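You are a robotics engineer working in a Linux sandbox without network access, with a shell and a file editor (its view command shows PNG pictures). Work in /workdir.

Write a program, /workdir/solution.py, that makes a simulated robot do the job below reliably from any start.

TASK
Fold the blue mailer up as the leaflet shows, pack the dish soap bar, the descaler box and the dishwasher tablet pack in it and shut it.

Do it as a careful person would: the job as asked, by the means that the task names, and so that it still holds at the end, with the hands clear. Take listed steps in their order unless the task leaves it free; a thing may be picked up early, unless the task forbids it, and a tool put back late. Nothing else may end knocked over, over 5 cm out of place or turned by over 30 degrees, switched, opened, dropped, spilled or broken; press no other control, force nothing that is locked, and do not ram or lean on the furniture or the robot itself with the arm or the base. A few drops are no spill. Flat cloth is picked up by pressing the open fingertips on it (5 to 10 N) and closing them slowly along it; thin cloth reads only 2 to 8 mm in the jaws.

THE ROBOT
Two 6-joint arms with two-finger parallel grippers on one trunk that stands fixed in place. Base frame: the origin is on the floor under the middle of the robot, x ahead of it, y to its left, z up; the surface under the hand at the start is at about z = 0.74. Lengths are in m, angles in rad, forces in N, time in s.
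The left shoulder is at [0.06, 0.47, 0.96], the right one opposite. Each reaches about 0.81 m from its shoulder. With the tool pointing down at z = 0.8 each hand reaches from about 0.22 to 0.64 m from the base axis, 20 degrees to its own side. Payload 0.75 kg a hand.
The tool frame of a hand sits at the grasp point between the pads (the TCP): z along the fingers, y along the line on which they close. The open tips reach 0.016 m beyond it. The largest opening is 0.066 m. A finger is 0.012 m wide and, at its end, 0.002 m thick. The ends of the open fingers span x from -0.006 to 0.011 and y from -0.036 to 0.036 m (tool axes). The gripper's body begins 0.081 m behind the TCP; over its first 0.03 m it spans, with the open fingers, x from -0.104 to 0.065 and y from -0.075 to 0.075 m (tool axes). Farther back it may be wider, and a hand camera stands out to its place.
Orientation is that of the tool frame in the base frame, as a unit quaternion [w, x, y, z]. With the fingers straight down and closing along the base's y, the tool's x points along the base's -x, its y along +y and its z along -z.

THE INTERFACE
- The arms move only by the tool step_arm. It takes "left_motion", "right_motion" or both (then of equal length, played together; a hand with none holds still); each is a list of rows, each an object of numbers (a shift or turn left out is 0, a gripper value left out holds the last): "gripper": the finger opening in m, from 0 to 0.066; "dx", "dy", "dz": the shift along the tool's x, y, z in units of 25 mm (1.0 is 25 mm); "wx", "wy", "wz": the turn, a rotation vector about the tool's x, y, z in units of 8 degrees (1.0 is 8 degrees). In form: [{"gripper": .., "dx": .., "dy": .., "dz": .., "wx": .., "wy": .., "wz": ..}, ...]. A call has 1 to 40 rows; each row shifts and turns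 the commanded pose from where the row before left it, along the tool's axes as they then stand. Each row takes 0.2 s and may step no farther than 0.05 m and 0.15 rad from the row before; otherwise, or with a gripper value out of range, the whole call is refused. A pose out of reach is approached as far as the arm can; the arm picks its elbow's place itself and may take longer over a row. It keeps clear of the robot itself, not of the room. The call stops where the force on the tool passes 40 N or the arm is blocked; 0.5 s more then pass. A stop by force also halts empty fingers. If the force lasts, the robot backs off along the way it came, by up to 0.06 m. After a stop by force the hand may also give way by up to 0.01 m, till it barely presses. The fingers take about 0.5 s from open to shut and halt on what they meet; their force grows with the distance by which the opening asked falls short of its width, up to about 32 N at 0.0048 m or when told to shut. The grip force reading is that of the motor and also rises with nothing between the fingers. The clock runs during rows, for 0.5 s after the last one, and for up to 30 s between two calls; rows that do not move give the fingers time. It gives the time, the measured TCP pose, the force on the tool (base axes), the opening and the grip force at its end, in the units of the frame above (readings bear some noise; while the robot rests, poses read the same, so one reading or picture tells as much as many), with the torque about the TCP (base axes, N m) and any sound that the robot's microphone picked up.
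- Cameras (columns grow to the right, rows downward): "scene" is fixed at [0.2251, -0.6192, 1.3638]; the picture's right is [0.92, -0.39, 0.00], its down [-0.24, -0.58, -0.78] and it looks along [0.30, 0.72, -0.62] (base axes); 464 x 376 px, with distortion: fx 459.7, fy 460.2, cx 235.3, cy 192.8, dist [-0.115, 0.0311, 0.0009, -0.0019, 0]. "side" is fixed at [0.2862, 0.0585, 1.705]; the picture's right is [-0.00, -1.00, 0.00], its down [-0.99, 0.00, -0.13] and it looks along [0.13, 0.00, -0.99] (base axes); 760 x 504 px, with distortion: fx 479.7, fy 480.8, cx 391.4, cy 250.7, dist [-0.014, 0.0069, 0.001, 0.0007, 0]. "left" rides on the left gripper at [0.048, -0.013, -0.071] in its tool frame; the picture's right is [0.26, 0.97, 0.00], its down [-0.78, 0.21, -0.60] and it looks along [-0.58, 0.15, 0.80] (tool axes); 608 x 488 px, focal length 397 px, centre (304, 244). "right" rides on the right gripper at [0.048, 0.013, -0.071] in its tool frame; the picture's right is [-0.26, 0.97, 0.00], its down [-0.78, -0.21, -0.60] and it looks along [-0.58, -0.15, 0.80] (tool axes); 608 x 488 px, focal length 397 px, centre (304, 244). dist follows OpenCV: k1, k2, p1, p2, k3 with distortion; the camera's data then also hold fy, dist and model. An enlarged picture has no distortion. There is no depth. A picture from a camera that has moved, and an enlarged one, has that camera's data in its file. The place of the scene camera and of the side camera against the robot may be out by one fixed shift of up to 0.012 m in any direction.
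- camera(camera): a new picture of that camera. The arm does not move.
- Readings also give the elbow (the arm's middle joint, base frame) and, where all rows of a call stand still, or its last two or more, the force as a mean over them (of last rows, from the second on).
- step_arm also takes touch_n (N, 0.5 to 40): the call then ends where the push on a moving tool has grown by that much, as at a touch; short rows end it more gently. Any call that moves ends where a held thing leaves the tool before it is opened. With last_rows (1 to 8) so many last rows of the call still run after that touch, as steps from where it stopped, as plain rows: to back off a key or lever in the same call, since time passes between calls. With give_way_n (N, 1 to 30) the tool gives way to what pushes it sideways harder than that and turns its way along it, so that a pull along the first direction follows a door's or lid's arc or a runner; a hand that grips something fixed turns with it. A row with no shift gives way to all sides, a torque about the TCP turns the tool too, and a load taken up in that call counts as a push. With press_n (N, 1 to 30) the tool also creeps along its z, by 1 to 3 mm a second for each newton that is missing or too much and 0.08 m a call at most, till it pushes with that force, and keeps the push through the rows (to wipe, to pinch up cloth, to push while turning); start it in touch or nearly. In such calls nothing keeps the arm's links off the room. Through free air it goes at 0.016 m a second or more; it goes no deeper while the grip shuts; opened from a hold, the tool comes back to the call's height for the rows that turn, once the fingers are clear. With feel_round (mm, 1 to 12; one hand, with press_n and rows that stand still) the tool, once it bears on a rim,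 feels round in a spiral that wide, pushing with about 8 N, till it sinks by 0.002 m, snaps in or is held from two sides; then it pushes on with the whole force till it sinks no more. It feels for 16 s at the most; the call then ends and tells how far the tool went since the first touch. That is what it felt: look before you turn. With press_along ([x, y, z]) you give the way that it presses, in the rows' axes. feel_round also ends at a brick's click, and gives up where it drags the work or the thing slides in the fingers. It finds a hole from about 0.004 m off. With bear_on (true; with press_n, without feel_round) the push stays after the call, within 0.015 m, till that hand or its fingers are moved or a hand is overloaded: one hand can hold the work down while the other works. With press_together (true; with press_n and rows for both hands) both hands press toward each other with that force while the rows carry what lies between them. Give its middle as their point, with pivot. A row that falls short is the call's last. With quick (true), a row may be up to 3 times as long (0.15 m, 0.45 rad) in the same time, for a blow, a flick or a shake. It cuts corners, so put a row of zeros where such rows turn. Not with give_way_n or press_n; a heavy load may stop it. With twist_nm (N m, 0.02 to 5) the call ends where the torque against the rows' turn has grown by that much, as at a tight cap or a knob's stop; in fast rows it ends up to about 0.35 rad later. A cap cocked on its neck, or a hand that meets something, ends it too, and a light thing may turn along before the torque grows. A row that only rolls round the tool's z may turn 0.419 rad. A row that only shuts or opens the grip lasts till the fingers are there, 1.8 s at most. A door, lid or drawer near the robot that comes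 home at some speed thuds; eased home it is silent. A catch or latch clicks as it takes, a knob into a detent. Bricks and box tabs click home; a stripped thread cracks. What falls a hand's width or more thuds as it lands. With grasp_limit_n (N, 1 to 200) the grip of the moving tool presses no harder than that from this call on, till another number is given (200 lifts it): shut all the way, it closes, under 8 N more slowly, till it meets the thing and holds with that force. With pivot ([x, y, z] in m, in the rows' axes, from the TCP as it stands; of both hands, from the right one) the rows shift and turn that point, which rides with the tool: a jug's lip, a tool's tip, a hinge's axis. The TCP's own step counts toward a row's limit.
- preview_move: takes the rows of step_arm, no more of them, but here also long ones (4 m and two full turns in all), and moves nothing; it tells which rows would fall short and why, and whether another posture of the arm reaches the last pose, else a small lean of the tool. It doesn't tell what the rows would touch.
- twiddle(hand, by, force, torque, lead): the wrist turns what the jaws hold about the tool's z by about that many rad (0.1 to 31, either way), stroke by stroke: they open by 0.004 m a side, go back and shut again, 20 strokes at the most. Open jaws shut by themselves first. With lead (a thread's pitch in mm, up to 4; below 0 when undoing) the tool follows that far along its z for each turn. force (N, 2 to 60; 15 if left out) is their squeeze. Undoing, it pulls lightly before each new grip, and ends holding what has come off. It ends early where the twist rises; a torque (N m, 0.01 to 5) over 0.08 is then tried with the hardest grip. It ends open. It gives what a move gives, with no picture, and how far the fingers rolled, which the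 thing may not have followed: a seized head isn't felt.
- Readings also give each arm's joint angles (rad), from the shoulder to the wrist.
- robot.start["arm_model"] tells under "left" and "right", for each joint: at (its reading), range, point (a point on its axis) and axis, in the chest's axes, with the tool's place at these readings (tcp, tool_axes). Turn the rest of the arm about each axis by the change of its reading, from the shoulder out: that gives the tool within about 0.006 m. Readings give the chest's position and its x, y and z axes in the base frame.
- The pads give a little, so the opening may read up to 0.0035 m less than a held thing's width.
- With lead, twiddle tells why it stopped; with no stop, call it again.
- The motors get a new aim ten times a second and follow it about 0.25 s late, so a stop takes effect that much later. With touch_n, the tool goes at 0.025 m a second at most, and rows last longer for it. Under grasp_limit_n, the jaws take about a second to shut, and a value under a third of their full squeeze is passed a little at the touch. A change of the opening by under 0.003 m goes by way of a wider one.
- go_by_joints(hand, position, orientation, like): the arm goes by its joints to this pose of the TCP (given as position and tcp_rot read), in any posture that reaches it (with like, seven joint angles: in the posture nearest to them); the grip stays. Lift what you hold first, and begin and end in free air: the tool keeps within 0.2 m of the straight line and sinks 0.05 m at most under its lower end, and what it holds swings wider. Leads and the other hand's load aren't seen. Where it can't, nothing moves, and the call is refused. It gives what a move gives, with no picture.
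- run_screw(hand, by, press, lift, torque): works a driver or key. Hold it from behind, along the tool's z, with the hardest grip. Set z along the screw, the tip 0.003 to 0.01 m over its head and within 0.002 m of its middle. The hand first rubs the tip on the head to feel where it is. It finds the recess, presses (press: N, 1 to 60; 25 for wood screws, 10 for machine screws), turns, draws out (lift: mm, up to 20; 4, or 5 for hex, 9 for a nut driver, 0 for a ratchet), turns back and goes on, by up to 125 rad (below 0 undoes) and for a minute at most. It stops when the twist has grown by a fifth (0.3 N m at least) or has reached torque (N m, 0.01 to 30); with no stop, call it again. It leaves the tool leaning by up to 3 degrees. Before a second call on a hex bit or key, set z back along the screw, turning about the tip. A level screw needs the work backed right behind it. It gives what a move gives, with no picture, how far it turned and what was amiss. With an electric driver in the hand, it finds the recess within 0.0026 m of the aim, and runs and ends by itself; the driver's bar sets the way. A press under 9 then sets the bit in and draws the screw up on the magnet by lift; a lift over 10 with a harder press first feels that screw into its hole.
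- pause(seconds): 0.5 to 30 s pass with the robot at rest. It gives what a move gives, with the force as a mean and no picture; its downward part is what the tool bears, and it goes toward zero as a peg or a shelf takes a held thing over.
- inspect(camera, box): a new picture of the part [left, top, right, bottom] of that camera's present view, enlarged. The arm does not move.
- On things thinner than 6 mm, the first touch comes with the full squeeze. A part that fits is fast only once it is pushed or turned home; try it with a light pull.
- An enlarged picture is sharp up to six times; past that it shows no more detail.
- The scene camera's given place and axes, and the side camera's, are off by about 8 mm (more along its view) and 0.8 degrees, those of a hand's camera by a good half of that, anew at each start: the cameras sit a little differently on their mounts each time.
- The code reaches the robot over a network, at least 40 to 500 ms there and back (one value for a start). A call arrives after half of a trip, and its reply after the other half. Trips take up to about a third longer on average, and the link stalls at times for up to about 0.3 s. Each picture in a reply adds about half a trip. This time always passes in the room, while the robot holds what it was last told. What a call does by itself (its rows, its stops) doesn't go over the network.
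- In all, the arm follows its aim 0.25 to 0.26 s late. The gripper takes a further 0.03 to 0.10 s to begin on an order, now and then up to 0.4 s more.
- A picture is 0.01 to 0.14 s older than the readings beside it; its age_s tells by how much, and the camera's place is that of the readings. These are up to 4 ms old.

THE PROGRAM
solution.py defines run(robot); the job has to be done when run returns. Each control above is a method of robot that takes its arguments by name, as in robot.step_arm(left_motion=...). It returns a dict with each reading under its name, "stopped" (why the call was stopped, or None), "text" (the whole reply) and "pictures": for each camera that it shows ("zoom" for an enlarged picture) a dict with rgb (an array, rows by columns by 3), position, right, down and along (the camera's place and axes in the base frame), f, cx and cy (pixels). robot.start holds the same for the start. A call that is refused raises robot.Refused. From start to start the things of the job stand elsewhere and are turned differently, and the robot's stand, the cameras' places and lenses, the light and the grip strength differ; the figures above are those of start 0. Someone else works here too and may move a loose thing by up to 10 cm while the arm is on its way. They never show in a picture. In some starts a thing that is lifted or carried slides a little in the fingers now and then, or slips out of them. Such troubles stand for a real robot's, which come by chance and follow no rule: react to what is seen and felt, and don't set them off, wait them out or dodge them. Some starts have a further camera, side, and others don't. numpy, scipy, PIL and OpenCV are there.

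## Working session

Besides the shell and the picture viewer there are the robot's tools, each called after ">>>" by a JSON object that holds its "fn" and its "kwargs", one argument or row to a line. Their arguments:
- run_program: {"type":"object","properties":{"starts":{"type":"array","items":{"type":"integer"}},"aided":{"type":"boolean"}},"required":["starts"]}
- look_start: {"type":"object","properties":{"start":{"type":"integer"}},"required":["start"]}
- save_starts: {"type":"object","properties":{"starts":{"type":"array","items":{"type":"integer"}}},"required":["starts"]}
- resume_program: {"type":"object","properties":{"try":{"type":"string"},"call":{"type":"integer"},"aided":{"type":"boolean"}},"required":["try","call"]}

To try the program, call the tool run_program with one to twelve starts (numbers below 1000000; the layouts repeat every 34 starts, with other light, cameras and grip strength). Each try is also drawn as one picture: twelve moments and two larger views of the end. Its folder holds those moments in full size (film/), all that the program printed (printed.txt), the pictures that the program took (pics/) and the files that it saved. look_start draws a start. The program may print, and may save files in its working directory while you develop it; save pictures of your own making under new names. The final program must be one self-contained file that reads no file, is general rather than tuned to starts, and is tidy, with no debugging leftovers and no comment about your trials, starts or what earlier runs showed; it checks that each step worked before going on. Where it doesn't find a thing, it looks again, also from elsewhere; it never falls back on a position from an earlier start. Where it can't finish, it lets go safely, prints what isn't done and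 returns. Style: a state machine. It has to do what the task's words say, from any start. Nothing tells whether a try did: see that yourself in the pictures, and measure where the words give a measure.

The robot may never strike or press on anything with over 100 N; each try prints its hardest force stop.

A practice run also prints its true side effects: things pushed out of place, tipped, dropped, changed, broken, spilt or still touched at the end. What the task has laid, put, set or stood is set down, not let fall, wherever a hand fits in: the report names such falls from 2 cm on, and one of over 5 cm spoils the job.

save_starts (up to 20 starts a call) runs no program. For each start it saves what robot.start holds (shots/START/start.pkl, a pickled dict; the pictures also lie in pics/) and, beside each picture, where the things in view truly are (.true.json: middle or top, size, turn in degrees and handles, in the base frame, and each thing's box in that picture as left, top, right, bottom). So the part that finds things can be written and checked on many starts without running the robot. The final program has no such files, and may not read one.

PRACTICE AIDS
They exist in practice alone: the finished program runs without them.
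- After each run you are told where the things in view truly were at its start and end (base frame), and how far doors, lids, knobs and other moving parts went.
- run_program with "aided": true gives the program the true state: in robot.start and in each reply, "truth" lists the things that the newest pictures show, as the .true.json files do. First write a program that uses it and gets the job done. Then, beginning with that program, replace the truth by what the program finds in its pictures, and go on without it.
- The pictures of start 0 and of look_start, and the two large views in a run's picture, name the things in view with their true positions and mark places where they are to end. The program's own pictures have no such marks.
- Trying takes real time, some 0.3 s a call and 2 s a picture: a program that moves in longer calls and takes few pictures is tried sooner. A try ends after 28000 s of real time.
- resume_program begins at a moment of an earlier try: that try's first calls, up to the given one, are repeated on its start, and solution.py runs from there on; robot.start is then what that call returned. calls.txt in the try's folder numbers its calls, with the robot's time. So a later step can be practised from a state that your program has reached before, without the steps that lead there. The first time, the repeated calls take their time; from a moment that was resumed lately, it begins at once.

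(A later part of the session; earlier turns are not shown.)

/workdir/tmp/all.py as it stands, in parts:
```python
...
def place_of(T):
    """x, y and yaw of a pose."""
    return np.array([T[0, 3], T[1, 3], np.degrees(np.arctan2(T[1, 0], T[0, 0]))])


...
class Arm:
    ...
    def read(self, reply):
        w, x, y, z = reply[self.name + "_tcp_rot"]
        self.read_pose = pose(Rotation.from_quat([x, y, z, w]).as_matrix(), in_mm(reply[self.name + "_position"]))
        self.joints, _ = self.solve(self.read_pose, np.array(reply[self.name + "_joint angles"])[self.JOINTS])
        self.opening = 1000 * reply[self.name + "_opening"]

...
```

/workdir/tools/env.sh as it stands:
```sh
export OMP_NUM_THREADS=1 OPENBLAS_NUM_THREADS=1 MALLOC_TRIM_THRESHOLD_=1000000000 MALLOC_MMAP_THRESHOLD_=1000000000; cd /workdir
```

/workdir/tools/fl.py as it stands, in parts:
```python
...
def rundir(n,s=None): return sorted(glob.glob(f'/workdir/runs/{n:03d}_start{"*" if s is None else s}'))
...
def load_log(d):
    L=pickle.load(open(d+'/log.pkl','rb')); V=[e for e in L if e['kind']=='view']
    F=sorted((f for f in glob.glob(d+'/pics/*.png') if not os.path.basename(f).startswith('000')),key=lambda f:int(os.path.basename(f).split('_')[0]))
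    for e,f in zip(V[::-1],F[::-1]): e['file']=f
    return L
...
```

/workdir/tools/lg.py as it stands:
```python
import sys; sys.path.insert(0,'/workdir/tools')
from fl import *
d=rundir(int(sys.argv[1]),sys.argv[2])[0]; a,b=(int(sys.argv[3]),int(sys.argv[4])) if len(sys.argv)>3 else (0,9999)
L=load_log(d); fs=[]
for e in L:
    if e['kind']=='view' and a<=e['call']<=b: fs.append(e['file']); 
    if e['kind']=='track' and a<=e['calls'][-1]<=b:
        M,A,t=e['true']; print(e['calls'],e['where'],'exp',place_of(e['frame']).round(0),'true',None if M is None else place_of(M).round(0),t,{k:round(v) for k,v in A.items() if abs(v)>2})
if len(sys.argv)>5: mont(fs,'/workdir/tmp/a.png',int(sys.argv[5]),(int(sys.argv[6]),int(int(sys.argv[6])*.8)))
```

```bash
cd /workdir; for s in 136 146; do echo == $s; cut -c1-260 runs/072_start$s/states.txt | head -c 6000; done
```

```text
== 136
survey table #0   cal [3, 4, 1, 1] 350 -40 20 true 348 -39 19
ok
lay blank straight #30      ok 362 -13 1  
calibrate #105   cal [11, 14, 2, 2] 365 -12 1 true 362 -13 1
     ok 362 -13 1  
lift front wall #167      ok 363 -12 1  fr47 rfe16
lift back wall #208      ok 364 -13 2  ba31 fr47 rbe15 rfe16
stand back wall up #253      FAILED 368 -12 2 t28 fr45 rbe15 rfe16
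stand back wall up #275      FAILED 368 -12 2 t28 fr45 rfe16
stand back wall up #292      ok 354 -16 -2  ba88 fr45 lbe-21 rbe-21 rfe16
stand front wall up #327      FAILED 354 -16 -2  ba88 fr45 lbe-21 rfe16
stand front wall up #345      ok 359 -14 0  ba87 fr88 lbe-21 lfe-27 rfe-27
fold right ears in #363      ok 370 20 -1  ba77 fr87 lbe-21 lfe-23 rbe75 rfe74
raise right wall #413      ok 372 22 -1  ba87 fr87 lbe-20 lfe-20 rfe79 rt25
lock right wall #430 <click>     ok 373 21 -1  ba83 fr87 lbe-20 lfe-20 rfe89 ri99 rt80
fold left ears in #445      ok 369 -22 1 t1 ba83 fr88 lfe73 rbe89 rfe89 ri99 ro90 rt80
raise left wall #495      ok 368 -23 2  ba83 fr88 lfe82 lt27 rbe89 rfe89 ri99 ro90 rt80
lock left wall #508 <click>     ok 371 -24 1  ba83 fr87 lfe89 li98 rbe89 rfe89 ri99 ro90 rt81
set box down #524 ok
pack descaler box #524      ok 371 -24 1  ba83 fr87 lbe89 lfe89 li98 lo90 lt81 ri99 rt81
pack tablet pack #560      ok 371 -24 1  ba83 fr87 lt81 rbe89 rfe89 ri99 ro90 rt81
pack soap bar #591      ok 370 -26 2  ba83 fr87 lfe89 li98 lt81 rfe89 ri99 rt81
fold left wing #621      ok 368 -29 3  ba86 lbe89 lfe89 li98 lo90 lt81 lw99 li6 rbe89 ri99 ro90 rt81
fold right wing #655      ok 366 -27 2  ba86 lbe89 li98 lo90 lt81 lw99 li5 rfe89 ro90 rt81 rw99
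fold tuck flap #691      ok 364 -27 1  lbe89 li98 lo90 lt81 lw99 rbe89 rfe89 ri99 ro90 rt81 rw99 tu46
shut lid #702      ok 364 -31 1  ba91 fr85 li92 rbe89 rfe89 ri99 ro90 rt81 rw99 tu88
== 146
survey table #0   cal [3, 2, 1, 1] 256 18 -10 true 258 16 -10
ok
lay blank straight #30      ok 315 -60 18  
calibrate #90   cal [14, 14, 2, 2] 312 -61 18 true 315 -60 18
     ok 315 -60 18  
lift front wall #158      ok 315 -60 17  fr48 rfe16
lift back wall #199      ok 307 -34 0  ba31 fr47 rbe14 rfe16
stand back wall up #274      FAILED 309 -35 3 t29 fr46 rbe14 rfe16
stand back wall up #295      FAILED 309 -35 3 t29 fr46 rfe16
stand back wall up #312      ok 336 -89 -13  ba89 fr45 lbe-23 rbe-23 rfe16
stand front wall up #377      FAILED 335 -89 -14  ba89 fr45 lbe-23 rbe-23 rfe16
stand front wall up #396      ok 355 -90 -9  ba87 fr89 lbe-23 lfe-25 rbe-23 rfe-25
fold right ears in #461      ok 368 12 0  ba79 fr88 lbe-23 lfe-22 rbe77 rfe77
raise right wall #511      ok 368 12 0  ba88 fr88 lbe-23 lfe-21 rfe81 rt27
lock right wall #528 <click>     ok 370 11 0  ba86 fr88 lbe-23 lfe-21 rfe89 ri98 rt82
fold left ears in #542      ok 373 -12 1 t1 ba85 fr89 lfe77 rbe89 rfe89 ri98 ro90 rt82
raise left wall #592      ok 373 -13 1  ba85 fr89 lfe84 lt29 rbe89 rfe89 ri98 ro90 rt82
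lock left wall #605 <click>     ok 376 -13 1  ba85 fr88 lfe89 li98 rbe89 rfe89 ri98 ro90 rt82
set box down #620 ok
pack descaler box #620      ok 375 -13 1  ba85 fr88 lbe89 lfe89 li98 lo90 lt81 rt82
pack tablet pack #654      FAILED 375 -12 0  ba85 fr88 lt81 rbe89 rfe89 ri98 ro90 rt82
pack tablet pack #696      FAILED 375 -12 0  ba85 fr88 lt81 rbe89 rfe89 ri98 ro90 rt82
pack tablet pack #723      FAILED 372 -10 -2  ba86 fr88 lt81 rbe89 rfe89 ri98 ro90 rt82
```

```bash
cd /workdir; . tools/env.sh; python3 tools/lg.py 72 136 250 345 | cut -c1-250 | head -c 5000; python3 - <<'E' | head -c 5000
exec(open('/workdir/tools/fl.py').read())
d=rundir(72,136)[0]; L=load_log(d)
for e in L:
    if e['kind']=='track' and 250<=e['calls'][-1]<=345:
        r=e.get('result'); print(e['calls'][-1], None if r is None else (place_of(r[0]).round(0),{k:round(v) for k,v in r[1].items() if abs(v)>3}))
E
grep -n "" runs/072_start136/moves.txt | awk -F'[: ]+' '$2>=253 && $2<=276' | cut -c1-220 | head -c 5000
```

```text
[248, 250, 251, 252, 253] step:1524/lift_wall:1760 exp [366. -14.   1.] true [364. -13.   2.] 0 {'back': 31, 'front': 47, 'right back ear': 15, 'right front ear': 16}
[257, 258, 259, 260] step:1524/stand_back_wall:1774/hold:1695 exp [366. -13.   2.] true [366. -12.   2.] 23 {'right front ear': 16, 'front': 45, 'back': 28}
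[268, 270, 271, 272, 273] step:1527/recover:1543 exp [382. -16.   6.] true [368. -12.   2.] 28 {'right front ear': 16, 'front': 45, 'right back ear': 15}
[279, 280, 281] step:1524/stand_back_wall:1774/hold:1687/bring_to:1682/drag:1656 exp [383. -11.   2.] true [368. -12.   2.] 28 {'front': 45, 'back': 28, 'right front ear': 16, 'right back ear': 15}
[287, 289, 290, 291, 292] step:1527/recover:1543 exp [366. -12.   2.] true [368. -12.   2.] 28 {'right front ear': 16, 'front': 45}
[294, 295, 296, 297] step:1524/stand_back_wall:1774/hold:1695 exp [365. -12.   2.] true [366. -12.   2.] 21 {'right front ear': 16, 'front': 45, 'back': 27}
[303, 305, 306, 307, 308] step:1524/stand_back_wall:1774/hold:1696 exp [365. -12.   2.] true [363. -14.   2.] 0 {'right front ear': 16, 'front': 45, 'back': 27}
[312, 313, 314] step:1524/stand_back_wall:1780 exp [365. -13.   2.] true [359. -15.   0.] 2 {'left outer': 2, 'lid': 7, 'right front ear': 16, 'right back ear': 11}
[322, 324, 325, 326, 327] step:1524/stand_back_wall:1787 exp [362. -14.   1.] true [354. -16.  -2.] 0 {'left back ear': -21, 'back': 88, 'right back ear': -21, 'right front ear': 16, 'front': 45}
[331, 332, 333] step:1524/stand_front_wall:1797 exp [357. -15.  -1.] true [354. -16.  -2.] 0 {'back': 88, 'front': 45, 'left back ear': -21, 'right front ear': 16}
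[340, 342, 343, 344, 345] step:1524/stand_front_wall:1800 exp [357. -15.  -1.] true [354. -16.  -2.] 0 {'left back ear': -21, 'back': 88, 'front': 45, 'right front ear': 16}
253 (array([366., -13.,   2.]), {'front': 47, 'back': 31, 'right back ear': 16, 'right front ear': 17})
260 None
273 None
281 (array([366., -12.,   2.]), {'front': 74, 'right back ear': 15, 'right front ear': 15})
292 (array([365., -12.,   2.]), {'front': 95, 'right back ear': 16, 'right front ear': 23})
297 (array([365., -12.,   2.]), {'front': 89, 'back': 6, 'right back ear': 15, 'right front ear': 24})
308 (array([365., -13.,   2.]), {'front': 90, 'back': 14, 'right back ear': 16, 'right front ear': 24})
314 (array([362., -14.,   1.]), {'front': 90, 'back': 125, 'lid': 6, 'right back ear': -4, 'right front ear': 24})
327 (array([357., -15.,  -1.]), {'front': 89, 'back': 88, 'left back ear': -21, 'right back ear': -21, 'right front ear': 23})
333 (array([357., -15.,  -1.]), {'front': 104, 'back': 88, 'left back ear': -21, 'right back ear': -21, 'right front ear': 23})
345 (array([357., -15.,  -1.]), {'front': 45, 'back': 87, 'left back ear': -21, 'right back ear': -21, 'right front ear': 16})
164:254 357s hold:1689 | L 7 1 7 e 2 -3 2 r0.7 F -2 2 2 g52 | R -94 -120 160 e -1 -1 0 r0.4 F 3 1 -1 g66 | 
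165:255 358s hold:1689 | L 6 20 70 e 0 -0 -1 r0.3 F 3 -4 -2 g52 | R -94 -120 160 e -1 -1 0 r0.4 F 2 2 -1 g66 | 
166:256 360s hold:1695 | L 2 138 41 e 2 0 -0 r0.4 F 3 -2 -2 g66 | R -94 -120 160 e -2 -1 0 r0.3 F 2 1 -1 g66 | 
167:263 362s recover:1537 | L -4 143 41 e 1 0 -0 r0.4 F 2 -2 -2 g66 | R -118 -108 160 e -2 -1 1 r0.3 F 1 1 -1 g66 | 
168:264 364s recover:1537 | L -4 163 104 e -0 -1 0 r0.2 F 3 -1 -2 g66 | R -118 -108 160 e -2 -1 1 r0.3 F 1 1 -1 g66 | 
169:265 365s recover:1537 | L -4 164 104 e -0 -0 0 r0.1 F 2 -2 -2 g66 | R -118 -108 160 e -1 -1 1 r0.2 F 2 1 -1 g66 | 
170:266 366s recover:1537 | L -4 164 104 e -0 -0 0 r0.1 F 2 -1 -1 g66 | R -119 -121 228 e -1 1 1 r0.3 F 0 0 -3 g66 | 
171:267 368s recover:1543 | L -5 164 104 e -1 0 0 r0.2 F 1 -2 -2 g66 | R -31 -164 147 e -0 -2 -1 r0.7 F -3 0 1 g66 | 
172:269 371s recover:1543 | L -5 164 104 e -1 0 0 r0.0 F 3 -1 -1 g66 | R -96 -110 159 e -0 1 -0 r0.5 F 2 3 -1 g66 | 
173:276 377s drag:1654 | L -17 160 104 e -1 1 0 r0.0 F 2 -1 -1 g66 | R -28 -315 255 e -0 -0 1 r0.4 F 0 0 -2 g66 | 
```

```bash
cd /workdir; cat dev/final/30_mailer.py; cat dev/final/75_poses.py
```

```text
# ---------------------------------------------------------------- the mailer

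CARD = 2.8
HALF_DEPTH, HALF_WIDTH = 45.55, 83.3
WALL, WALL_TOP, LID = 63, 6.85, 87.6
EAR_CREASE, EAR_END = 79.9, 121
WING_CREASE, TUCK_CREASE = 72.3, 196


def panel_table():
    """For each panel: its parent, its outline on the flat blank, and a point and the direction of its crease."""
    def mirrored(half):
        return half + [(x, -y) for x, y in half[::-1]]

    table = {
        "base": (None, mirrored([(-45.55, 83.3), (45.55, 83.3)]), (0, 0), (1, 0)),
        "front": ("base", mirrored([(-97, 2), (-101, 8.5), (-107.8, 11.3), (-107.8, 79.9), (-45.55, 79.9)]),
                  (-45.55, 0), (0, 1)),
        "back": ("base", mirrored([(45.55, 79.9), (108.4, 79.9)]), (45.55, 0), (0, -1)),
        "lid": ("back", mirrored([(108.4, 72.3), (196, 72.3)]), (108.4, 0), (0, -1)),
        "tuck": ("lid", mirrored([(196, 67.2), (230, 67.2), (239, 65.5), (246.3, 60.6), (251, 53.5), (252.7, 45)]),
                 (196, 0), (0, -1))}
    outer = [(-45.5, 83.3), (-46.7, 89.5), (-46.7, 146.3), (46.7, 146.3), (46.7, 89.5), (45.5, 83.3)]
    top = [(-42.4, 146.3), (-42.3, 153.15), (42.3, 153.15), (42.4, 146.3)]
    inner = [(-42.3, 153.15), (-39.2, 213.9), (39.2, 213.9), (42.3, 153.15)]
    ear = [(49, 79.9), (49, 116.6), (53.2, 121), (90.3, 121), (104.9, 96), (106, 79.9)]
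    wing = [(111.7, 72.3), (112.8, 81), (117.2, 92.8), (124.9, 104), (136.5, 116.2), (148.5, 125.6), (170.2, 125.6),
            (189.6, 72.3)]
    for k, side in SIDES.items():
        for name, parent, outline in (("outer", "base", outer), ("top", side + " outer", top),
                                      ("inner", side + " top", inner), ("back ear", "back", ear),
                                      ("front ear", "front", [(-x, y) for x, y in ear[::-1]]), ("wing", "lid", wing)):
            table[f"{side} {name}"] = (parent, [(x, k * y) for x, y in outline[::k]], (0, k * outline[0][1]), (k, 0))
    return table


PANELS = panel_table()
NAMES = list(PANELS)
OUTLINES = [np.array(outline) for _, outline, _, _ in PANELS.values()]
CREASE_POINTS = np.array([[*point, 0] for _, _, point, _ in PANELS.values()], float)
CREASE_AXES = np.array([[*axis, 0] for _, _, _, axis in PANELS.values()], float)


def hinges_above(name):
    return [] if name == "base" else [name] + hinges_above(PANELS[name][0])


MOVED_BY = np.array([[hinge in hinges_above(name) for hinge in NAMES] for name in NAMES])


def panel_poses(angles):
    """For each panel, the transform from the flat blank to the mailer's frame."""
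    poses = {"base": shift(z=CARD / 2)}
    for name, point, axis in zip(NAMES[1:], CREASE_POINTS[1:], CREASE_AXES[1:]):
        poses[name] = poses[PANELS[name][0]] @ turn(axis, angles.get(name, 0), point)
    return poses


def panel_map():
    labels = np.full((1040, 1040), 255, np.uint8)
    for index, outline in enumerate(OUTLINES):
        cv2.fillPoly(labels, [np.int32((outline[:, ::-1] * 2 + 520) * 16)], index, shift=4)
    return labels


PANEL_MAP = panel_map()


def panel_at(points):
    """Index of the panel at points of the flat blank; 255 beside it."""
    cells = np.clip(np.rint(points[..., :2] * 2 + 520), 0, 1039).astype(int)
    return PANEL_MAP[cells[..., 0], cells[..., 1]]


def edge_samples(spacing=4):
    """Points along the panels' edges: panel index, place, outward normal, and whether the edge is a cut one."""
    rows = []
    for index, outline in enumerate(OUTLINES):
        for a, b in zip(outline, np.roll(outline, -1, 0)):
            along, count = unit(b - a), max(1, int(np.linalg.norm(b - a) / spacing))
            for point in a + (b - a) * (np.arange(count)[:, None] + 0.5) / count:
                at_tab = abs(point[0]) < 12 and abs(point[1]) > 213
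                if not at_tab:
                    rows.append([index, *point, -along[1], along[0]])
    rows = np.array(rows)
    return rows[:, 0].astype(int), rows[:, 1:3], rows[:, 3:], panel_at(rows[:, 1:3] + 1.2 * rows[:, 3:]) == 255


EDGE_PANEL, EDGE_POINT, EDGE_NORMAL, EDGE_IS_CUT = edge_samples()
CARD_POINTS = np.vstack([grid(np.arange(-108, 253, 6), np.arange(-213, 214, 6), [0]).reshape(-1, 3),
                         np.c_[EDGE_POINT - 0.6 * EDGE_NORMAL, 0 * EDGE_PANEL]])
CARD_POINTS = CARD_POINTS[panel_at(CARD_POINTS) < 255]


class Mailer:
    """What is known of the mailer: its pose on the table and the angle of each crease."""

    def __init__(self, frame, angles=None):
        self.frame = frame
        self.angles = {name: 0.0 for name in NAMES[1:]} | (angles or {})
        self.shape = None

    def changed(self, frame=None, **angles):
        mailer = Mailer(self.frame if frame is None else frame, self.angles | angles)
        mailer.shape = None if angles else self.shape
        return mailer

    def poses(self):
        if self.shape is None:
            self.shape = np.array(list(panel_poses(self.angles).values()))
        return self.frame @ self.shape

    def points(self):
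        T = self.poses()[panel_at(CARD_POINTS)]
        return np.einsum("nij,nj->ni", T[:, :3, :3], CARD_POINTS) + T[:, :3, 3]

    def first_hit(self, eye, rays):
        """How many ray lengths from the eye each ray meets a face of the card; infinity if it does not."""
        poses = self.poses()
        origins = np.einsum("pji,pj->pi", poses[:, :3, :3], eye - poses[:, :3, 3])[:, None]
        directions = rays @ poses[:, :3, :3]
        slope = np.where(np.abs(directions[..., 2]) > 1e-9, directions[..., 2], 1e-9)
        reach = (np.sign(origins[..., 2]) * CARD / 2 - origins[..., 2]) / slope
        inside = panel_at(origins[..., :2] + reach[..., None] * directions[..., :2]) == np.arange(len(NAMES))[:, None]
        return np.where(inside & (reach > 0), reach, np.inf).min(0)


# ---------------------------------------------------------------- poses of a hand, in the mailer's frame

PACKING_LEAN = 15
OVER_ITEM = shift(x=30, z=-95)


def fingertips(point, direction, across, offset=0):
    """The tool pose that puts the shut fingertips, or the tip of one open finger at an offset, at a point."""
    axes = axes_from(direction, np.asarray(across, float))
    return pose(axes, point - axes @ (FINGERTIP + offset * Y))


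def from_side(side, point, dip, housing=BACK, veer=0, roll=0, offset=0):
    """A hand that points inward and down; a positive offset names its lower finger, a negative one the upper."""
    direction = [sin(veer) * cos(dip), -side * cos(veer) * cos(dip), -sin(dip)]
    axes = axes_from(direction, -housing * np.array([cos(veer), side * sin(veer), 0]))
    return fingertips(point, direction, axes @ [cos(roll), side * sin(roll), 0], side * housing * offset)


def pressing(side, x, out, z, lean):
    """An open hand that leans outward, with both fingertips on a level face."""
    return fingertips([x, side * out, z + 5 * sin(lean)], [0, -side * sin(lean), -cos(lean)], side * Y)


def behind_wall(end, angle, radius, gap, y):
    """A point outside an end wall that stands at an angle."""
    return np.array([end * (HALF_DEPTH + radius * cos(angle) + gap * sin(angle)), y,
                     CARD / 2 + radius * sin(angle) - gap * cos(angle)])


def prying(end, out, z, x=72, veer=0):
    """The open right hand, with its lower fingertip beside the ear of an end wall."""
    return from_side(RIGHT, [end * x, -out, z], 33, veer=veer, offset=OPEN / 2)


def on_end_wall(end):
    heading, lean = (-60, 18) if end == FRONT else (0, 8)
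    return on_table(end * 74, 25, heading) @ pressing(LEFT, 0, 0, CARD, lean)


def under_wall(end, angle, out):
    veer = np.interp(angle, [30, 60], [-12, 0]) if end == FRONT else 0
    return prying(end, out, 0.5 + 50 * sin(angle), HALF_DEPTH + 50 * cos(angle) + 4 * sin(angle), veer)


def behind_lid(angle, radius=155, out=52, dip=None, veer=0):
    """The shut right hand behind the back wall and the lid, which stand at an angle."""
    point = behind_wall(BACK, angle, radius, np.interp(angle, [20, 90, 150], [14, 9, 5]), -out)
    return from_side(RIGHT, point, dip or np.interp(angle, [15, 50, 100, 150], [41, 18, 18, 28]), veer=veer)


def against_wall(end, angle):
    """The shut right hand on the outside of an end wall."""
    if end == BACK:
        return behind_lid(angle, 53, -45, np.interp(angle, [134, 155], [50, 66]), -20)
    lean = np.interp(angle, [50, 150], [2, 24])
    return fingertips(behind_wall(FRONT, angle, 54, 2 + 4 * sin(angle), 22), [sin(lean), 0, -cos(lean)], X)


def on_front_wall(side, angle):
    """A pinch on the front wall from above and from the side."""
    up = np.array([-cos(angle), 0, sin(angle)])
    radius, out = (32, 42) if side == LEFT else (45, 33)
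    return fingertips(behind_wall(FRONT, angle, radius, 0, side * out), -cos(42) * up - side * sin(42) * Y, side * Y)


def behind_ear(side, end, angle):
    """A shut hand just outside an ear that is folded by an angle."""
    wall = 85 if end == BACK else 87
    inward = np.array([-end * sin(wall), 0, cos(wall)])
    root = behind_wall(end, wall, np.interp(angle, [0, 90], [11, 28]) if end == BACK else 24, 0, side * EAR_CREASE)
    point = root + (32 * cos(angle) + 4 * sin(angle)) * side * Y + (32 * sin(angle) - 4 * cos(angle)) * inward
    dip, veer, roll = (31, -12, 20) if end == BACK else (35, 8, 0)
    return from_side(side, point, np.interp(angle, [0, 90], [38, dip]), BACK, np.interp(angle, [-30, 70], [veer, 10]), roll)


def way_to_ear(side, end):
    return [shift(x * end, out * side, z) @ behind_ear(side, end, -45) for x, out, z in ((26, 55, 30), (26, 20, 0), (24, 0, 0), (0, 0, 0))]


def on_flap(outer, top, inner, radius):
    """How far out and up a point on the outside of the inner wall lies, with the side flap's creases at these angles."""
    angle = outer + top + inner
    return np.array([HALF_WIDTH + WALL * cos(outer) + WALL_TOP * cos(outer + top) + radius * cos(angle) + 2 * sin(angle),
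                     CARD / 2 + WALL * sin(outer) + WALL_TOP * sin(outer + top) + radius * sin(angle) - 2 * cos(angle)])


def at_flap(side, place, dip, offset, x=-6):
    """A hand that works on a side flap, with a fingertip at place (out, up); it leans away from the lid."""
    point = np.array([x, side * place[0], place[1]])
    T = from_side(side, point, dip, FRONT, offset=offset)
    return turn(T[:3, 1], 13, point) @ T


def tilted(side, share):
    """The mailer tipped over its far edge, so that a side flap leaves the table."""
    return turn(X, side * share * (12 if side == RIGHT else 20), [0, 217 if side == RIGHT else -84.7, 0])


def under_flap(side, angle, tilt=0, out=0, up=0, radius=None):
    """An open hand with its lower finger under a side flap."""
    u, z = on_flap(angle, 0, 0, (radius or np.interp(angle, [15, 55], [98, 114])) - WALL - WALL_TOP)
    _, y, z = apply(tilted(side, tilt), [0, side * (u + out), z + up])
    return at_flap(side, (side * y, z), 33, OPEN / 2)


def rolling_in(side):
    """The inner finger's way on a raised side flap, till the outer wall stands and the inner one hangs inside."""
    return [at_flap(side, on_flap(*creases), dip, -OPEN / 2) for *creases, dip in (
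        (36, 24, 2, 44, 68), (50, 28, 8, 45, 68), (65, 32, 11, 44, 68), (80, 35, 13, 44, 68), (93, 36, 13, 44, 68),
        (93, 50, 14, 44, 69), (92, 64, 14, 44, 71), (92, 78, 14, 44, 74), (91, 92, 14, 46, 78), (90, 95, 18, 49, 81),
        (90, 95, 25, 53, 84))]


def across_side_wall(side, z, out=75, opening=10):
    return at_flap(side, (out, z), 90, -opening / 2)


def beside_lid(x, out):
    return from_side(RIGHT, [x, -out, 160], 25, FRONT, roll=15, offset=OPEN / 2)


def across_item(lean=PACKING_LEAN):
    """A grasp across a thing from above, in the thing's frame. Only with the packing lean does the hand fit into the box."""
    return fingertips([0, 0, 5], [sin(lean), 0, -cos(lean)], X)


def on_tuck(side, tuck=0, back=89):
    """A pinch on the tuck flap from the side, with the lid upright."""
    grip = fingertips([TUCK_CREASE + 28, side * 36, 0], [-cos(76), -side * sin(76), 0], [sin(76), -side * cos(76), 0])
    return panel_poses({"back": back, "tuck": tuck})["tuck"] @ grip


def behind_wing(side, angle):
    """A shut hand just outside a wing of the upright lid."""
    touch = np.clip(angle / 15, 0, 1)
    point = [46.6 - 38 * sin(angle) + (6 - 9 * touch) * cos(angle),
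             side * (WING_CREASE + 38 * cos(angle) + (3 - 4 * touch) * sin(angle)), 114]
    return from_side(side, point, 15, FRONT, np.interp(angle, [0, 120], [-10, 16]), 10)


def way_to_wing(side):
    return shift(20, 45 * side, 10) @ behind_wing(side, -20)


def astride(x, z, opening, pitch, lean=16):
    """The right hand from above, open along x, with its rear fingertip at x and z."""
    direction = turn(Y, -pitch)[:3, :3] @ [0, sin(lean), -cos(lean)]
    middle = np.array([x, -8, z]) - opening / 2 * np.array([cos(pitch), 0, sin(pitch)]) - 5 * sin(lean) * direction
    return fingertips(middle, direction, -Y)


def astride_tuck(slope, tuck, opening=43, back=85):
    """The front fingertip on the tuck flap and the rear one over the lid, which has come down by slope from upright."""
    radius, pitch = (np.interp(slope, [0, 14, 30, 45, 57, 69], values)
                     for values in ([42, 42, 41, 39, 36, 32], [0, 12, 22, 28, 31, 33]))
    T = panel_poses({"back": back, "lid": slope + 90 - back, "tuck": tuck})["tuck"]
    x, _, z = apply(T, [TUCK_CREASE + radius, 0, -CARD / 2])
    return astride(x + opening * cos(pitch), z + opening * sin(pitch), opening, pitch)


def on_lid(lid, back, opening=OPEN, pitch=0, radius=58):
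    x, _, z = apply(panel_poses({"back": back, "lid": lid})["lid"], [HALF_DEPTH + WALL + radius, 0, -CARD / 2])
    return astride(x, z, opening, pitch)


ON_BASE = pressing(LEFT, 6, 5, CARD, 28)
ON_LEFT_FLAP = pressing(LEFT, 0, 138, CARD, 38)
ON_RIM = shift(y=-5 * cos(58)) @ pressing(LEFT, -13, 80, 66, 58)


def stage_poses():
    """For each stage of the work, the poses (side, pose, opening) at which the hands need the most room."""
    stages = {}
    for end in (FRONT, BACK):
        stages["lift " + ENDS[end]] = [(LEFT, ON_BASE, OPEN), (LEFT, on_end_wall(end), 30)] + [(RIGHT, T, OPEN) for T in (
            prying(end, 133, 5), prying(end, 105, 3), *[under_wall(end, a, 74) for a in (2, 50, 80)],
            under_wall(end, 17, 150))]
    stages["stand back"] = [(LEFT, ON_LEFT_FLAP, OPEN)] + [(RIGHT, T, 0) for T in (
        behind_lid(16, out=160), behind_lid(16), behind_lid(35), behind_lid(55), behind_lid(130), behind_lid(40, 85, 160, 42),
        against_wall(BACK, 134), against_wall(BACK, 157))]
    stages["stand front"] = [(LEFT, ON_LEFT_FLAP, OPEN)] + [(RIGHT, against_wall(FRONT, angle), 0) for angle in (25, 155)]
    closing = [(RIGHT, on_front_wall(RIGHT, 87), 0), (LEFT, on_tuck(LEFT, 82), 0), (LEFT, ON_RIM, 40),
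               (RIGHT, shift(z=30) @ astride_tuck(0, 40, 54), 54), (RIGHT, astride_tuck(69, 104), 43)]
    for side in (RIGHT, LEFT):
        ears = [T for end in ENDS for T in way_to_ear(side, end) + [behind_ear(side, end, a) for a in (-15, 15, 45, 90, 142)]]
        flap = [under_flap(side, 0, 1, 75, 25), under_flap(side, 0, 1, 58, -32), at_flap(side, (200, 130), 33, OPEN / 2),
                at_flap(side, (192, 98), 68, -OPEN / 2), *rolling_in(side)[:6], across_side_wall(side, 12)]
        stages[SIDES[side]] = ([(-side, tilted(side, share) @ on_front_wall(-side, 87), 0) for share in (0, 1)]
                               + [(side, T, 0) for T in ears] + [(side, T, OPEN) for T in flap])
        closing += [(side, on_tuck(side) @ shift(z=-back), 50) for back in (0, 100)]
        closing += [(side, T, 0) for T in (way_to_wing(side), *[behind_wing(side, a) for a in (30, 120, 170)])]
        closing += [(side, shift(z=z) @ across_item(), 50) for z in (3, 95)]
    stages["right"] += [(RIGHT, beside_lid(x, out), OPEN) for x, out in ((105, 135), (24, 52))]
    stages["right"] += [(LEFT, ON_LEFT_FLAP, OPEN)]
    stages["left"] += [(LEFT, on_front_wall(LEFT, 87), 0)]
    return stages | {"closing": closing}


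STAGES = stage_poses()
FLAT_STAGES = list(STAGES)[:4]


def thinned(points):
    return points[np.unique(points // 14, axis=0, return_index=True)[1]]


def hands_in(stage):
    return thinned(np.vstack([apply(T, hand_points(side, grip)) for side, T, grip in STAGES[stage]]))


def card_in(stage):
    back = {"lift front": 0, "lift back": 0, "stand back": 20}.get(stage, 85)
    return thinned(Mailer(np.eye(4), {"back": back}).points())


def viewpoint(arm, direction, housing, target, distance):
    """A pose whose camera sees target from a distance, clear of the fingers; directions are (ahead, inward, up)."""
    mirror = np.array([1, -arm.side, 1])
    axes = axes_from(mirror * direction, -mirror * housing)
    eye = target - distance * axes @ arm.camera[:3, :3] @ unit([0, -0.15, 1])
    return pose(axes, eye - axes @ arm.camera[:3, 3])
```

```bash
cd /workdir; for s in 139 141 145 148 163; do echo == $s; cut -c1-200 runs/072_start$s/states.txt | grep -v "^     ok" | head -c 3500; done
```

```text
== 139
survey table #0   cal [3, 6, 1, 1] 327 -175 12 true 325 -175 12
ok
lay blank straight #30      ok 384 -77 3  
calibrate #106   cal [8, 14, 2, 2] 387 -77 3 true 384 -77 3
lift front wall #162      ok 384 -76 2  fr48 rfe16
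lift back wall #206      ok 353 -27 -1  ba31 fr46 rbe14 rfe16
stand back wall up #281      ok 372 -71 -4  ba87 fr46 lbe-19 rbe-19 rfe16
stand front wall up #348      ok 393 -65 3  ba86 fr88 lbe-19 lfe-24 rfe-24
fold right ears in #413      ok 402 -37 -11  ba77 fr86 lbe-19 lfe-23 rfe77
raise right wall #463      ok 402 -35 -12  ba87 fr87 lbe-19 lfe-23 rfe80 rt24
lock right wall #480 <click>     ok 403 -36 -12  ba83 fr86 lbe-19 lfe-23 rfe89 ri98 rt81
fold left ears in #495    STOP 504 pick_up:1996 stopped in row 3 (left hand): the force on the tool passed its limit a
     FAILED 350 -57 19 t83 fr86 rbe89 rfe89 ri98 ro90 rt81
fold left ears in #518      FAILED 372 -54 19 t84 ba90 fr91 lfe-18 li-8 rbe89 rfe89 ri98 ro90 rt81
fold left ears in #565    STOP 579 hold:1693 stopped in row 1 (right hand): the force on the tool passed its limit 
     FAILED 379 -28 18 t86 ba91 fr91 lfe-18 li-8 rbe89 rfe89 ri98 ro90 rt81
== 141
survey table #0   cal [2, 6, 1, 1] 445 -142 -35 true 447 -142 -35
ok
lay blank straight #30      FAILED 449 -62 -33  
lay blank straight #91      FAILED 449 -62 -33  
lay blank straight #107      FAILED 404 -42 -14  
== 145
survey table #0   cal [4, 6, 1, 1] 384 -40 -36 true 381 -39 -36
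ok
lay blank straight #30      FAILED 376 -52 -5  
lay blank straight #73      ok 372 -52 -1  
calibrate #102   cal [9, 14, 2, 2] 376 -53 -1 true 372 -52 -1
lift front wall #160      ok 373 -51 -1  fr49 rfe16
lift back wall #203      ok 354 -21 -1  ba31 fr48 rbe14 rfe16
stand back wall up #276      ok 361 -56 -3  ba88 fr47 lbe-21 rbe-21 rfe16
stand front wall up #345      ok 380 -45 2  ba86 fr88 lbe-21 lfe-24 rfe-24
fold right ears in #411      ok 368 3 -1  ba77 fr86 lbe-21 lfe-22 rbe74 rfe73
raise right wall #460      FAILED 371 3 -1  ba88 fr87 lbe-20 lfe-20 rfe74 rt27
raise right wall #477      FAILED 369 3 -1  ba87 fr87 lbe-20 lfe-20 rfe73 rt32
raise right wall #494      FAILED 369 3 -1  ba88 fr87 lbe-20 lfe-20 rfe73 rt35
== 148
survey table #0   cal [3, 5, 1, 1] 266 -36 -0 true 270 -37 0
ok
lay blank straight #30      ok 358 -32 -1  
calibrate #90   cal [10, 14, 2, 2] 351 -30 -1 true 358 -32 -1
lift front wall #150      ok 359 -30 -1  fr48 rfe16
lift back wall #191      ok 359 -30 0  ba31 fr48 rbe17 rfe16
stand back wall up #236      ok 331 -55 -5  ba88 fr47 lbe-24 rbe-24 rfe16
stand front wall up #303      ok 389 -77 2  ba84 fr88 lbe-24 lfe-23 rfe-23
fold right ears in #368      ok 378 8 -1  ba78 fr87 lbe-24 lfe-23 rbe76 rfe74
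raise right wall #418      ok 379 9 -1  ba88 fr87 lbe-22 lfe-22 rfe80 rt27
lock right wall #435 <click>     ok 382 9 0  ba85 fr86 lbe-22 lfe-22 rfe89 ri97 rt83
fold left ears in #451      ok 377 -83 1 t2 ba85 fr88 lfe75 rbe89 rfe89 ri97 ro90 rt83
raise left wall #500      ok 374 -87 2  ba85 fr87 lfe82 lt24 rbe89 rfe89 ri97 ro90 rt83
lock left wall #513 <click>     ok 377 -87 1  ba85 fr87 lfe89 li98 rbe89 rfe89 ri97 ro90 rt83
set box down #528      ok 380 -46 0  ba85 fr87 lfe89 li98 rbe89 rfe89 ri97 ro90 rt83
pack descaler box #538      ok 383 -49 2  ba85 fr87 lbe89 lfe89 li98 lo90 lt82 rt86
pack tablet pack #594      FAILED 383 -49 2  ba85 fr87 lt82 rbe89 rfe89 ri93 ro90 rt86
pack tablet pack #637      ok 383 -49 2  ba85 fr87 lt82 rbe89 rfe89 ri93 ro90 rt86
pack soap bar #671      ok 380 -51 4  ba85 fr87 lfe89 li98 lt82 rfe89 ri93 rt86
fold left wing #704    STOP 728 hold:1696 stopped in row 2 (right hand): the force on the tool passed its limit 
     FAILED 402 -37 4  fr87 lfe89 li97 lo90 lt82 rfe89 ri94 ro90 rt86
fold left wing #740      FAILED 402 -37 4  fr87 lfe89 li97 lt82 rbe89 rfe89 ri94 ro90 rt86
fold left wing #767      FAILED 402 -37 4  fr87 lfe89 li97 lt82 rbe89 rfe89 ri94 ro90 rt86
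== 163
survey table #0   cal [4, 6, 1, 1] 402 -59 -21 true 401 -60 -20
ok
lay blank straight #30      FAILED 392 -52 -5  
lay blank straight #57      ok 385 -53 -1  
calibrate #86   cal [12, 14, 2, 2] 388 -52 -1 true 385 -53 -1
lift front wall #150      ok 386 -52 -1  fr48 rfe16
lift back wall #193      ok 385 0 0  ba31 fr46 rbe13 rfe16
stand back wall up #266      ok 374 -53 -4  ba87 fr46 lbe-19 rbe-19 rfe15
stand front wall up #332      ok 386 -50 0  ba86 fr88 lbe-19 lfe-25 rfe-25
fold right ears in #398      ok 379 11 -1  ba77 fr87 lbe-19 lfe-23 rbe76 rfe76
raise right wall #447      ok 382 13 -1  ba87 fr87 lbe-19 lfe-23 rfe79 rt25
lock right wall #464 <click>     ok 386 14 0  ba83 fr86 lbe-19 lfe-22 rfe89 ri99 rt80
fold left ears in #480      ok 377 -13 1 t1 ba83 fr88 lbe79 lfe74 rbe89 rfe89 ri99 ro90 rt80
raise left wall #530      ok 377 -16 2  ba83 fr87 lfe82 lt25 rbe89 rfe89 ri99 ro90 rt80
lock left wall #543 <click>     ok 378 -15 2  ba83 fr87 lfe89 li98 rbe89 rfe89 ri99 ro90 rt80
set box down #558 ok
pack descaler box #558      FAILED 378 -15 2  fr87 rbe89 rfe89 ri99 ro90 rt80
pack descaler box #626      FAILED 378 -15 2  fr87 rbe89 rfe89 ri99 ro90 rt80
pack descaler box #666      FAILED 378 -15 2  fr87 rbe89 rfe89 ri99 ro90 rt80
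```

```bash
cd /workdir; . tools/env.sh; awk -F'[: ]+' '$1>=490 && $1<=520' runs/072_start139/moves.txt | cut -c1-200; python3 tools/lg.py 72 139 493 518 4 400 | cut -c1-250; grep -v "^$" runs/072_start139/printed.txt | head -20
```

```text
490 743s lock_side:1880 | L -47 39 33 e 2 5 0 r3.6 F -1 4 17 g2 | R 24 -171 137 e -1 -1 -2 r0.4 F -0 -0 2 g66 | 
492 746s lock_side:1880 | L -47 39 33 e 2 4 0 r3.7 F -1 3 18 g2 | R -61 -135 158 e -3 1 0 r0.4 F 3 2 -1 g66 | 
496 748s get_over:1979 | L -49 40 33 e 2 4 0 r3.7 F -1 4 17 g2 | R 23 -292 255 e 2 1 1 r1.0 F -1 -0 -2 g66 | 
497 750s get_over:1979 | L -53 37 22 e -2 1 -11 r1.0 F 0 -1 -2 g50 | R 23 -293 256 e 2 0 2 r0.9 F 0 0 -2 g66 | 
498 751s get_over:1979 | L -51 60 95 e 1 0 0 r0.4 F 3 -3 -2 g50 | R 23 -293 257 e 2 0 2 r0.9 F -0 0 -2 g66 | 
499 756s get_over:1979 | L -113 349 256 e 1 2 2 r0.4 F 3 -1 0 g66 | R 24 -292 258 e 3 0 3 r1.1 F 0 -0 -1 g66 | 
500 761s get_over:1982 | L 87 232 104 e -2 1 -0 r0.5 F -6 5 -0 g66 | R 24 -292 258 e 3 0 4 r1.2 F 0 -0 -2 g66 | 
502 768s pick_up:1994 | L 97 221 54 e 11 1 21 r3.7 F -0 4 17 g66 | R 25 -292 259 e 4 0 5 r1.4 F 0 -1 -1 g66 | 
503 769s pick_up:1995 | L 97 221 54 e 11 2 22 r3.5 F -0 5 22 g66 | R 25 -292 259 e 4 0 5 r1.4 F 0 -0 -1 g66 | 
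504 770s pick_up:1996 | L 101 239 21 e 13 13 16 r2.2 F -2 2 3 g66 | R 25 -292 259 e 4 0 5 r1.4 F -0 0 0 g66 | stopped in row 3 (left hand): the force on the tool passed its limit at 40 N (the readings
505 771s recover:1537 | L 103 239 21 e 2 -0 0 r0.5 F 3 -3 2 g66 | R 25 -292 259 e 0 0 0 r0.0 F 1 -1 0 g66 | 
506 772s recover:1537 | L 97 232 86 e -1 1 -4 r0.9 F -1 -0 -2 g66 | R 25 -292 259 e 0 0 0 r0.0 F 0 0 -0 g66 | 
507 774s recover:1537 | L 97 231 87 e -1 1 -3 r0.9 F 0 0 -2 g66 | R 25 -292 259 e -0 0 0 r0.0 F -0 0 -0 g66 | 
508 775s recover:1537 | L 97 231 87 e -1 0 -2 r0.9 F 0 0 -2 g66 | R 25 -301 327 e -1 -1 -2 r0.4 F 0 1 -2 g66 | 
509 778s recover:1543 | L 97 231 88 e -0 -0 -1 r0.9 F 0 0 -1 g66 | R 24 -170 135 e -1 -0 -4 r0.5 F 1 -0 1 g66 | 
510 779s recover:1543 | L 97 230 89 e -0 -0 -1 r0.9 F -0 0 -1 g66 | R 25 -170 135 e -0 -0 -4 r0.4 F -1 -0 0 g66 | 
512 781s recover:1543 | L 98 230 90 e 0 -1 0 r0.9 F 1 -1 -1 g66 | R -56 -135 159 e 1 1 2 r0.2 F 3 2 0 g66 | 
519 787s get_over:1979 | L 207 149 91 e -0 -1 2 r1.1 F 1 -1 -2 g66 | R -126 -263 259 e -0 -3 5 r0.5 F 0 0 -2 g66 | 
520 791s get_over:1979 | L 83 359 253 e -2 0 -1 r0.3 F 3 -2 0 g66 | R -126 -264 261 e -0 -4 7 r0.9 F 1 0 -2 g66 | 
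[491, 493, 494, 495] step:1524/lock_side:1880 exp [405. -34. -12.] true [403. -36. -12.] 0 {'front': 86, 'left front ear': -23, 'back': 83, 'left back ear': -19, 'right front ear': 89, 'right top': 81, 'right inner': 98}
[511, 513, 514, 515, 516] step:1527/recover:1543 exp [407. -36. -12.] true [350. -57.  19.] 83 {'right front ear': 89, 'right outer': 90, 'right inner': 98, 'right top': 81, 'right back ear': 89, 'front': 86}
fold the left ears in: stopped in row 3 (left hand): the force on the tool passed its limit at 40 N
FAILED fold the left ears in 518
fold the left ears in: the mailer has been moved
FAILED fold the left ears in 565
fold the left ears in: stopped in row 1 (right hand): the force on the tool passed its limit at 46 N
FAILED fold the left ears in 591
Not done: fold the left ears in, raise the left wall, lock the left wall, set the box down, pack the descaler box, pack the tablet pack, pack the soap bar, fold the left wing, fold the right wing, fold the tuck flap, shut the lid
calls 602 time 890.7
```

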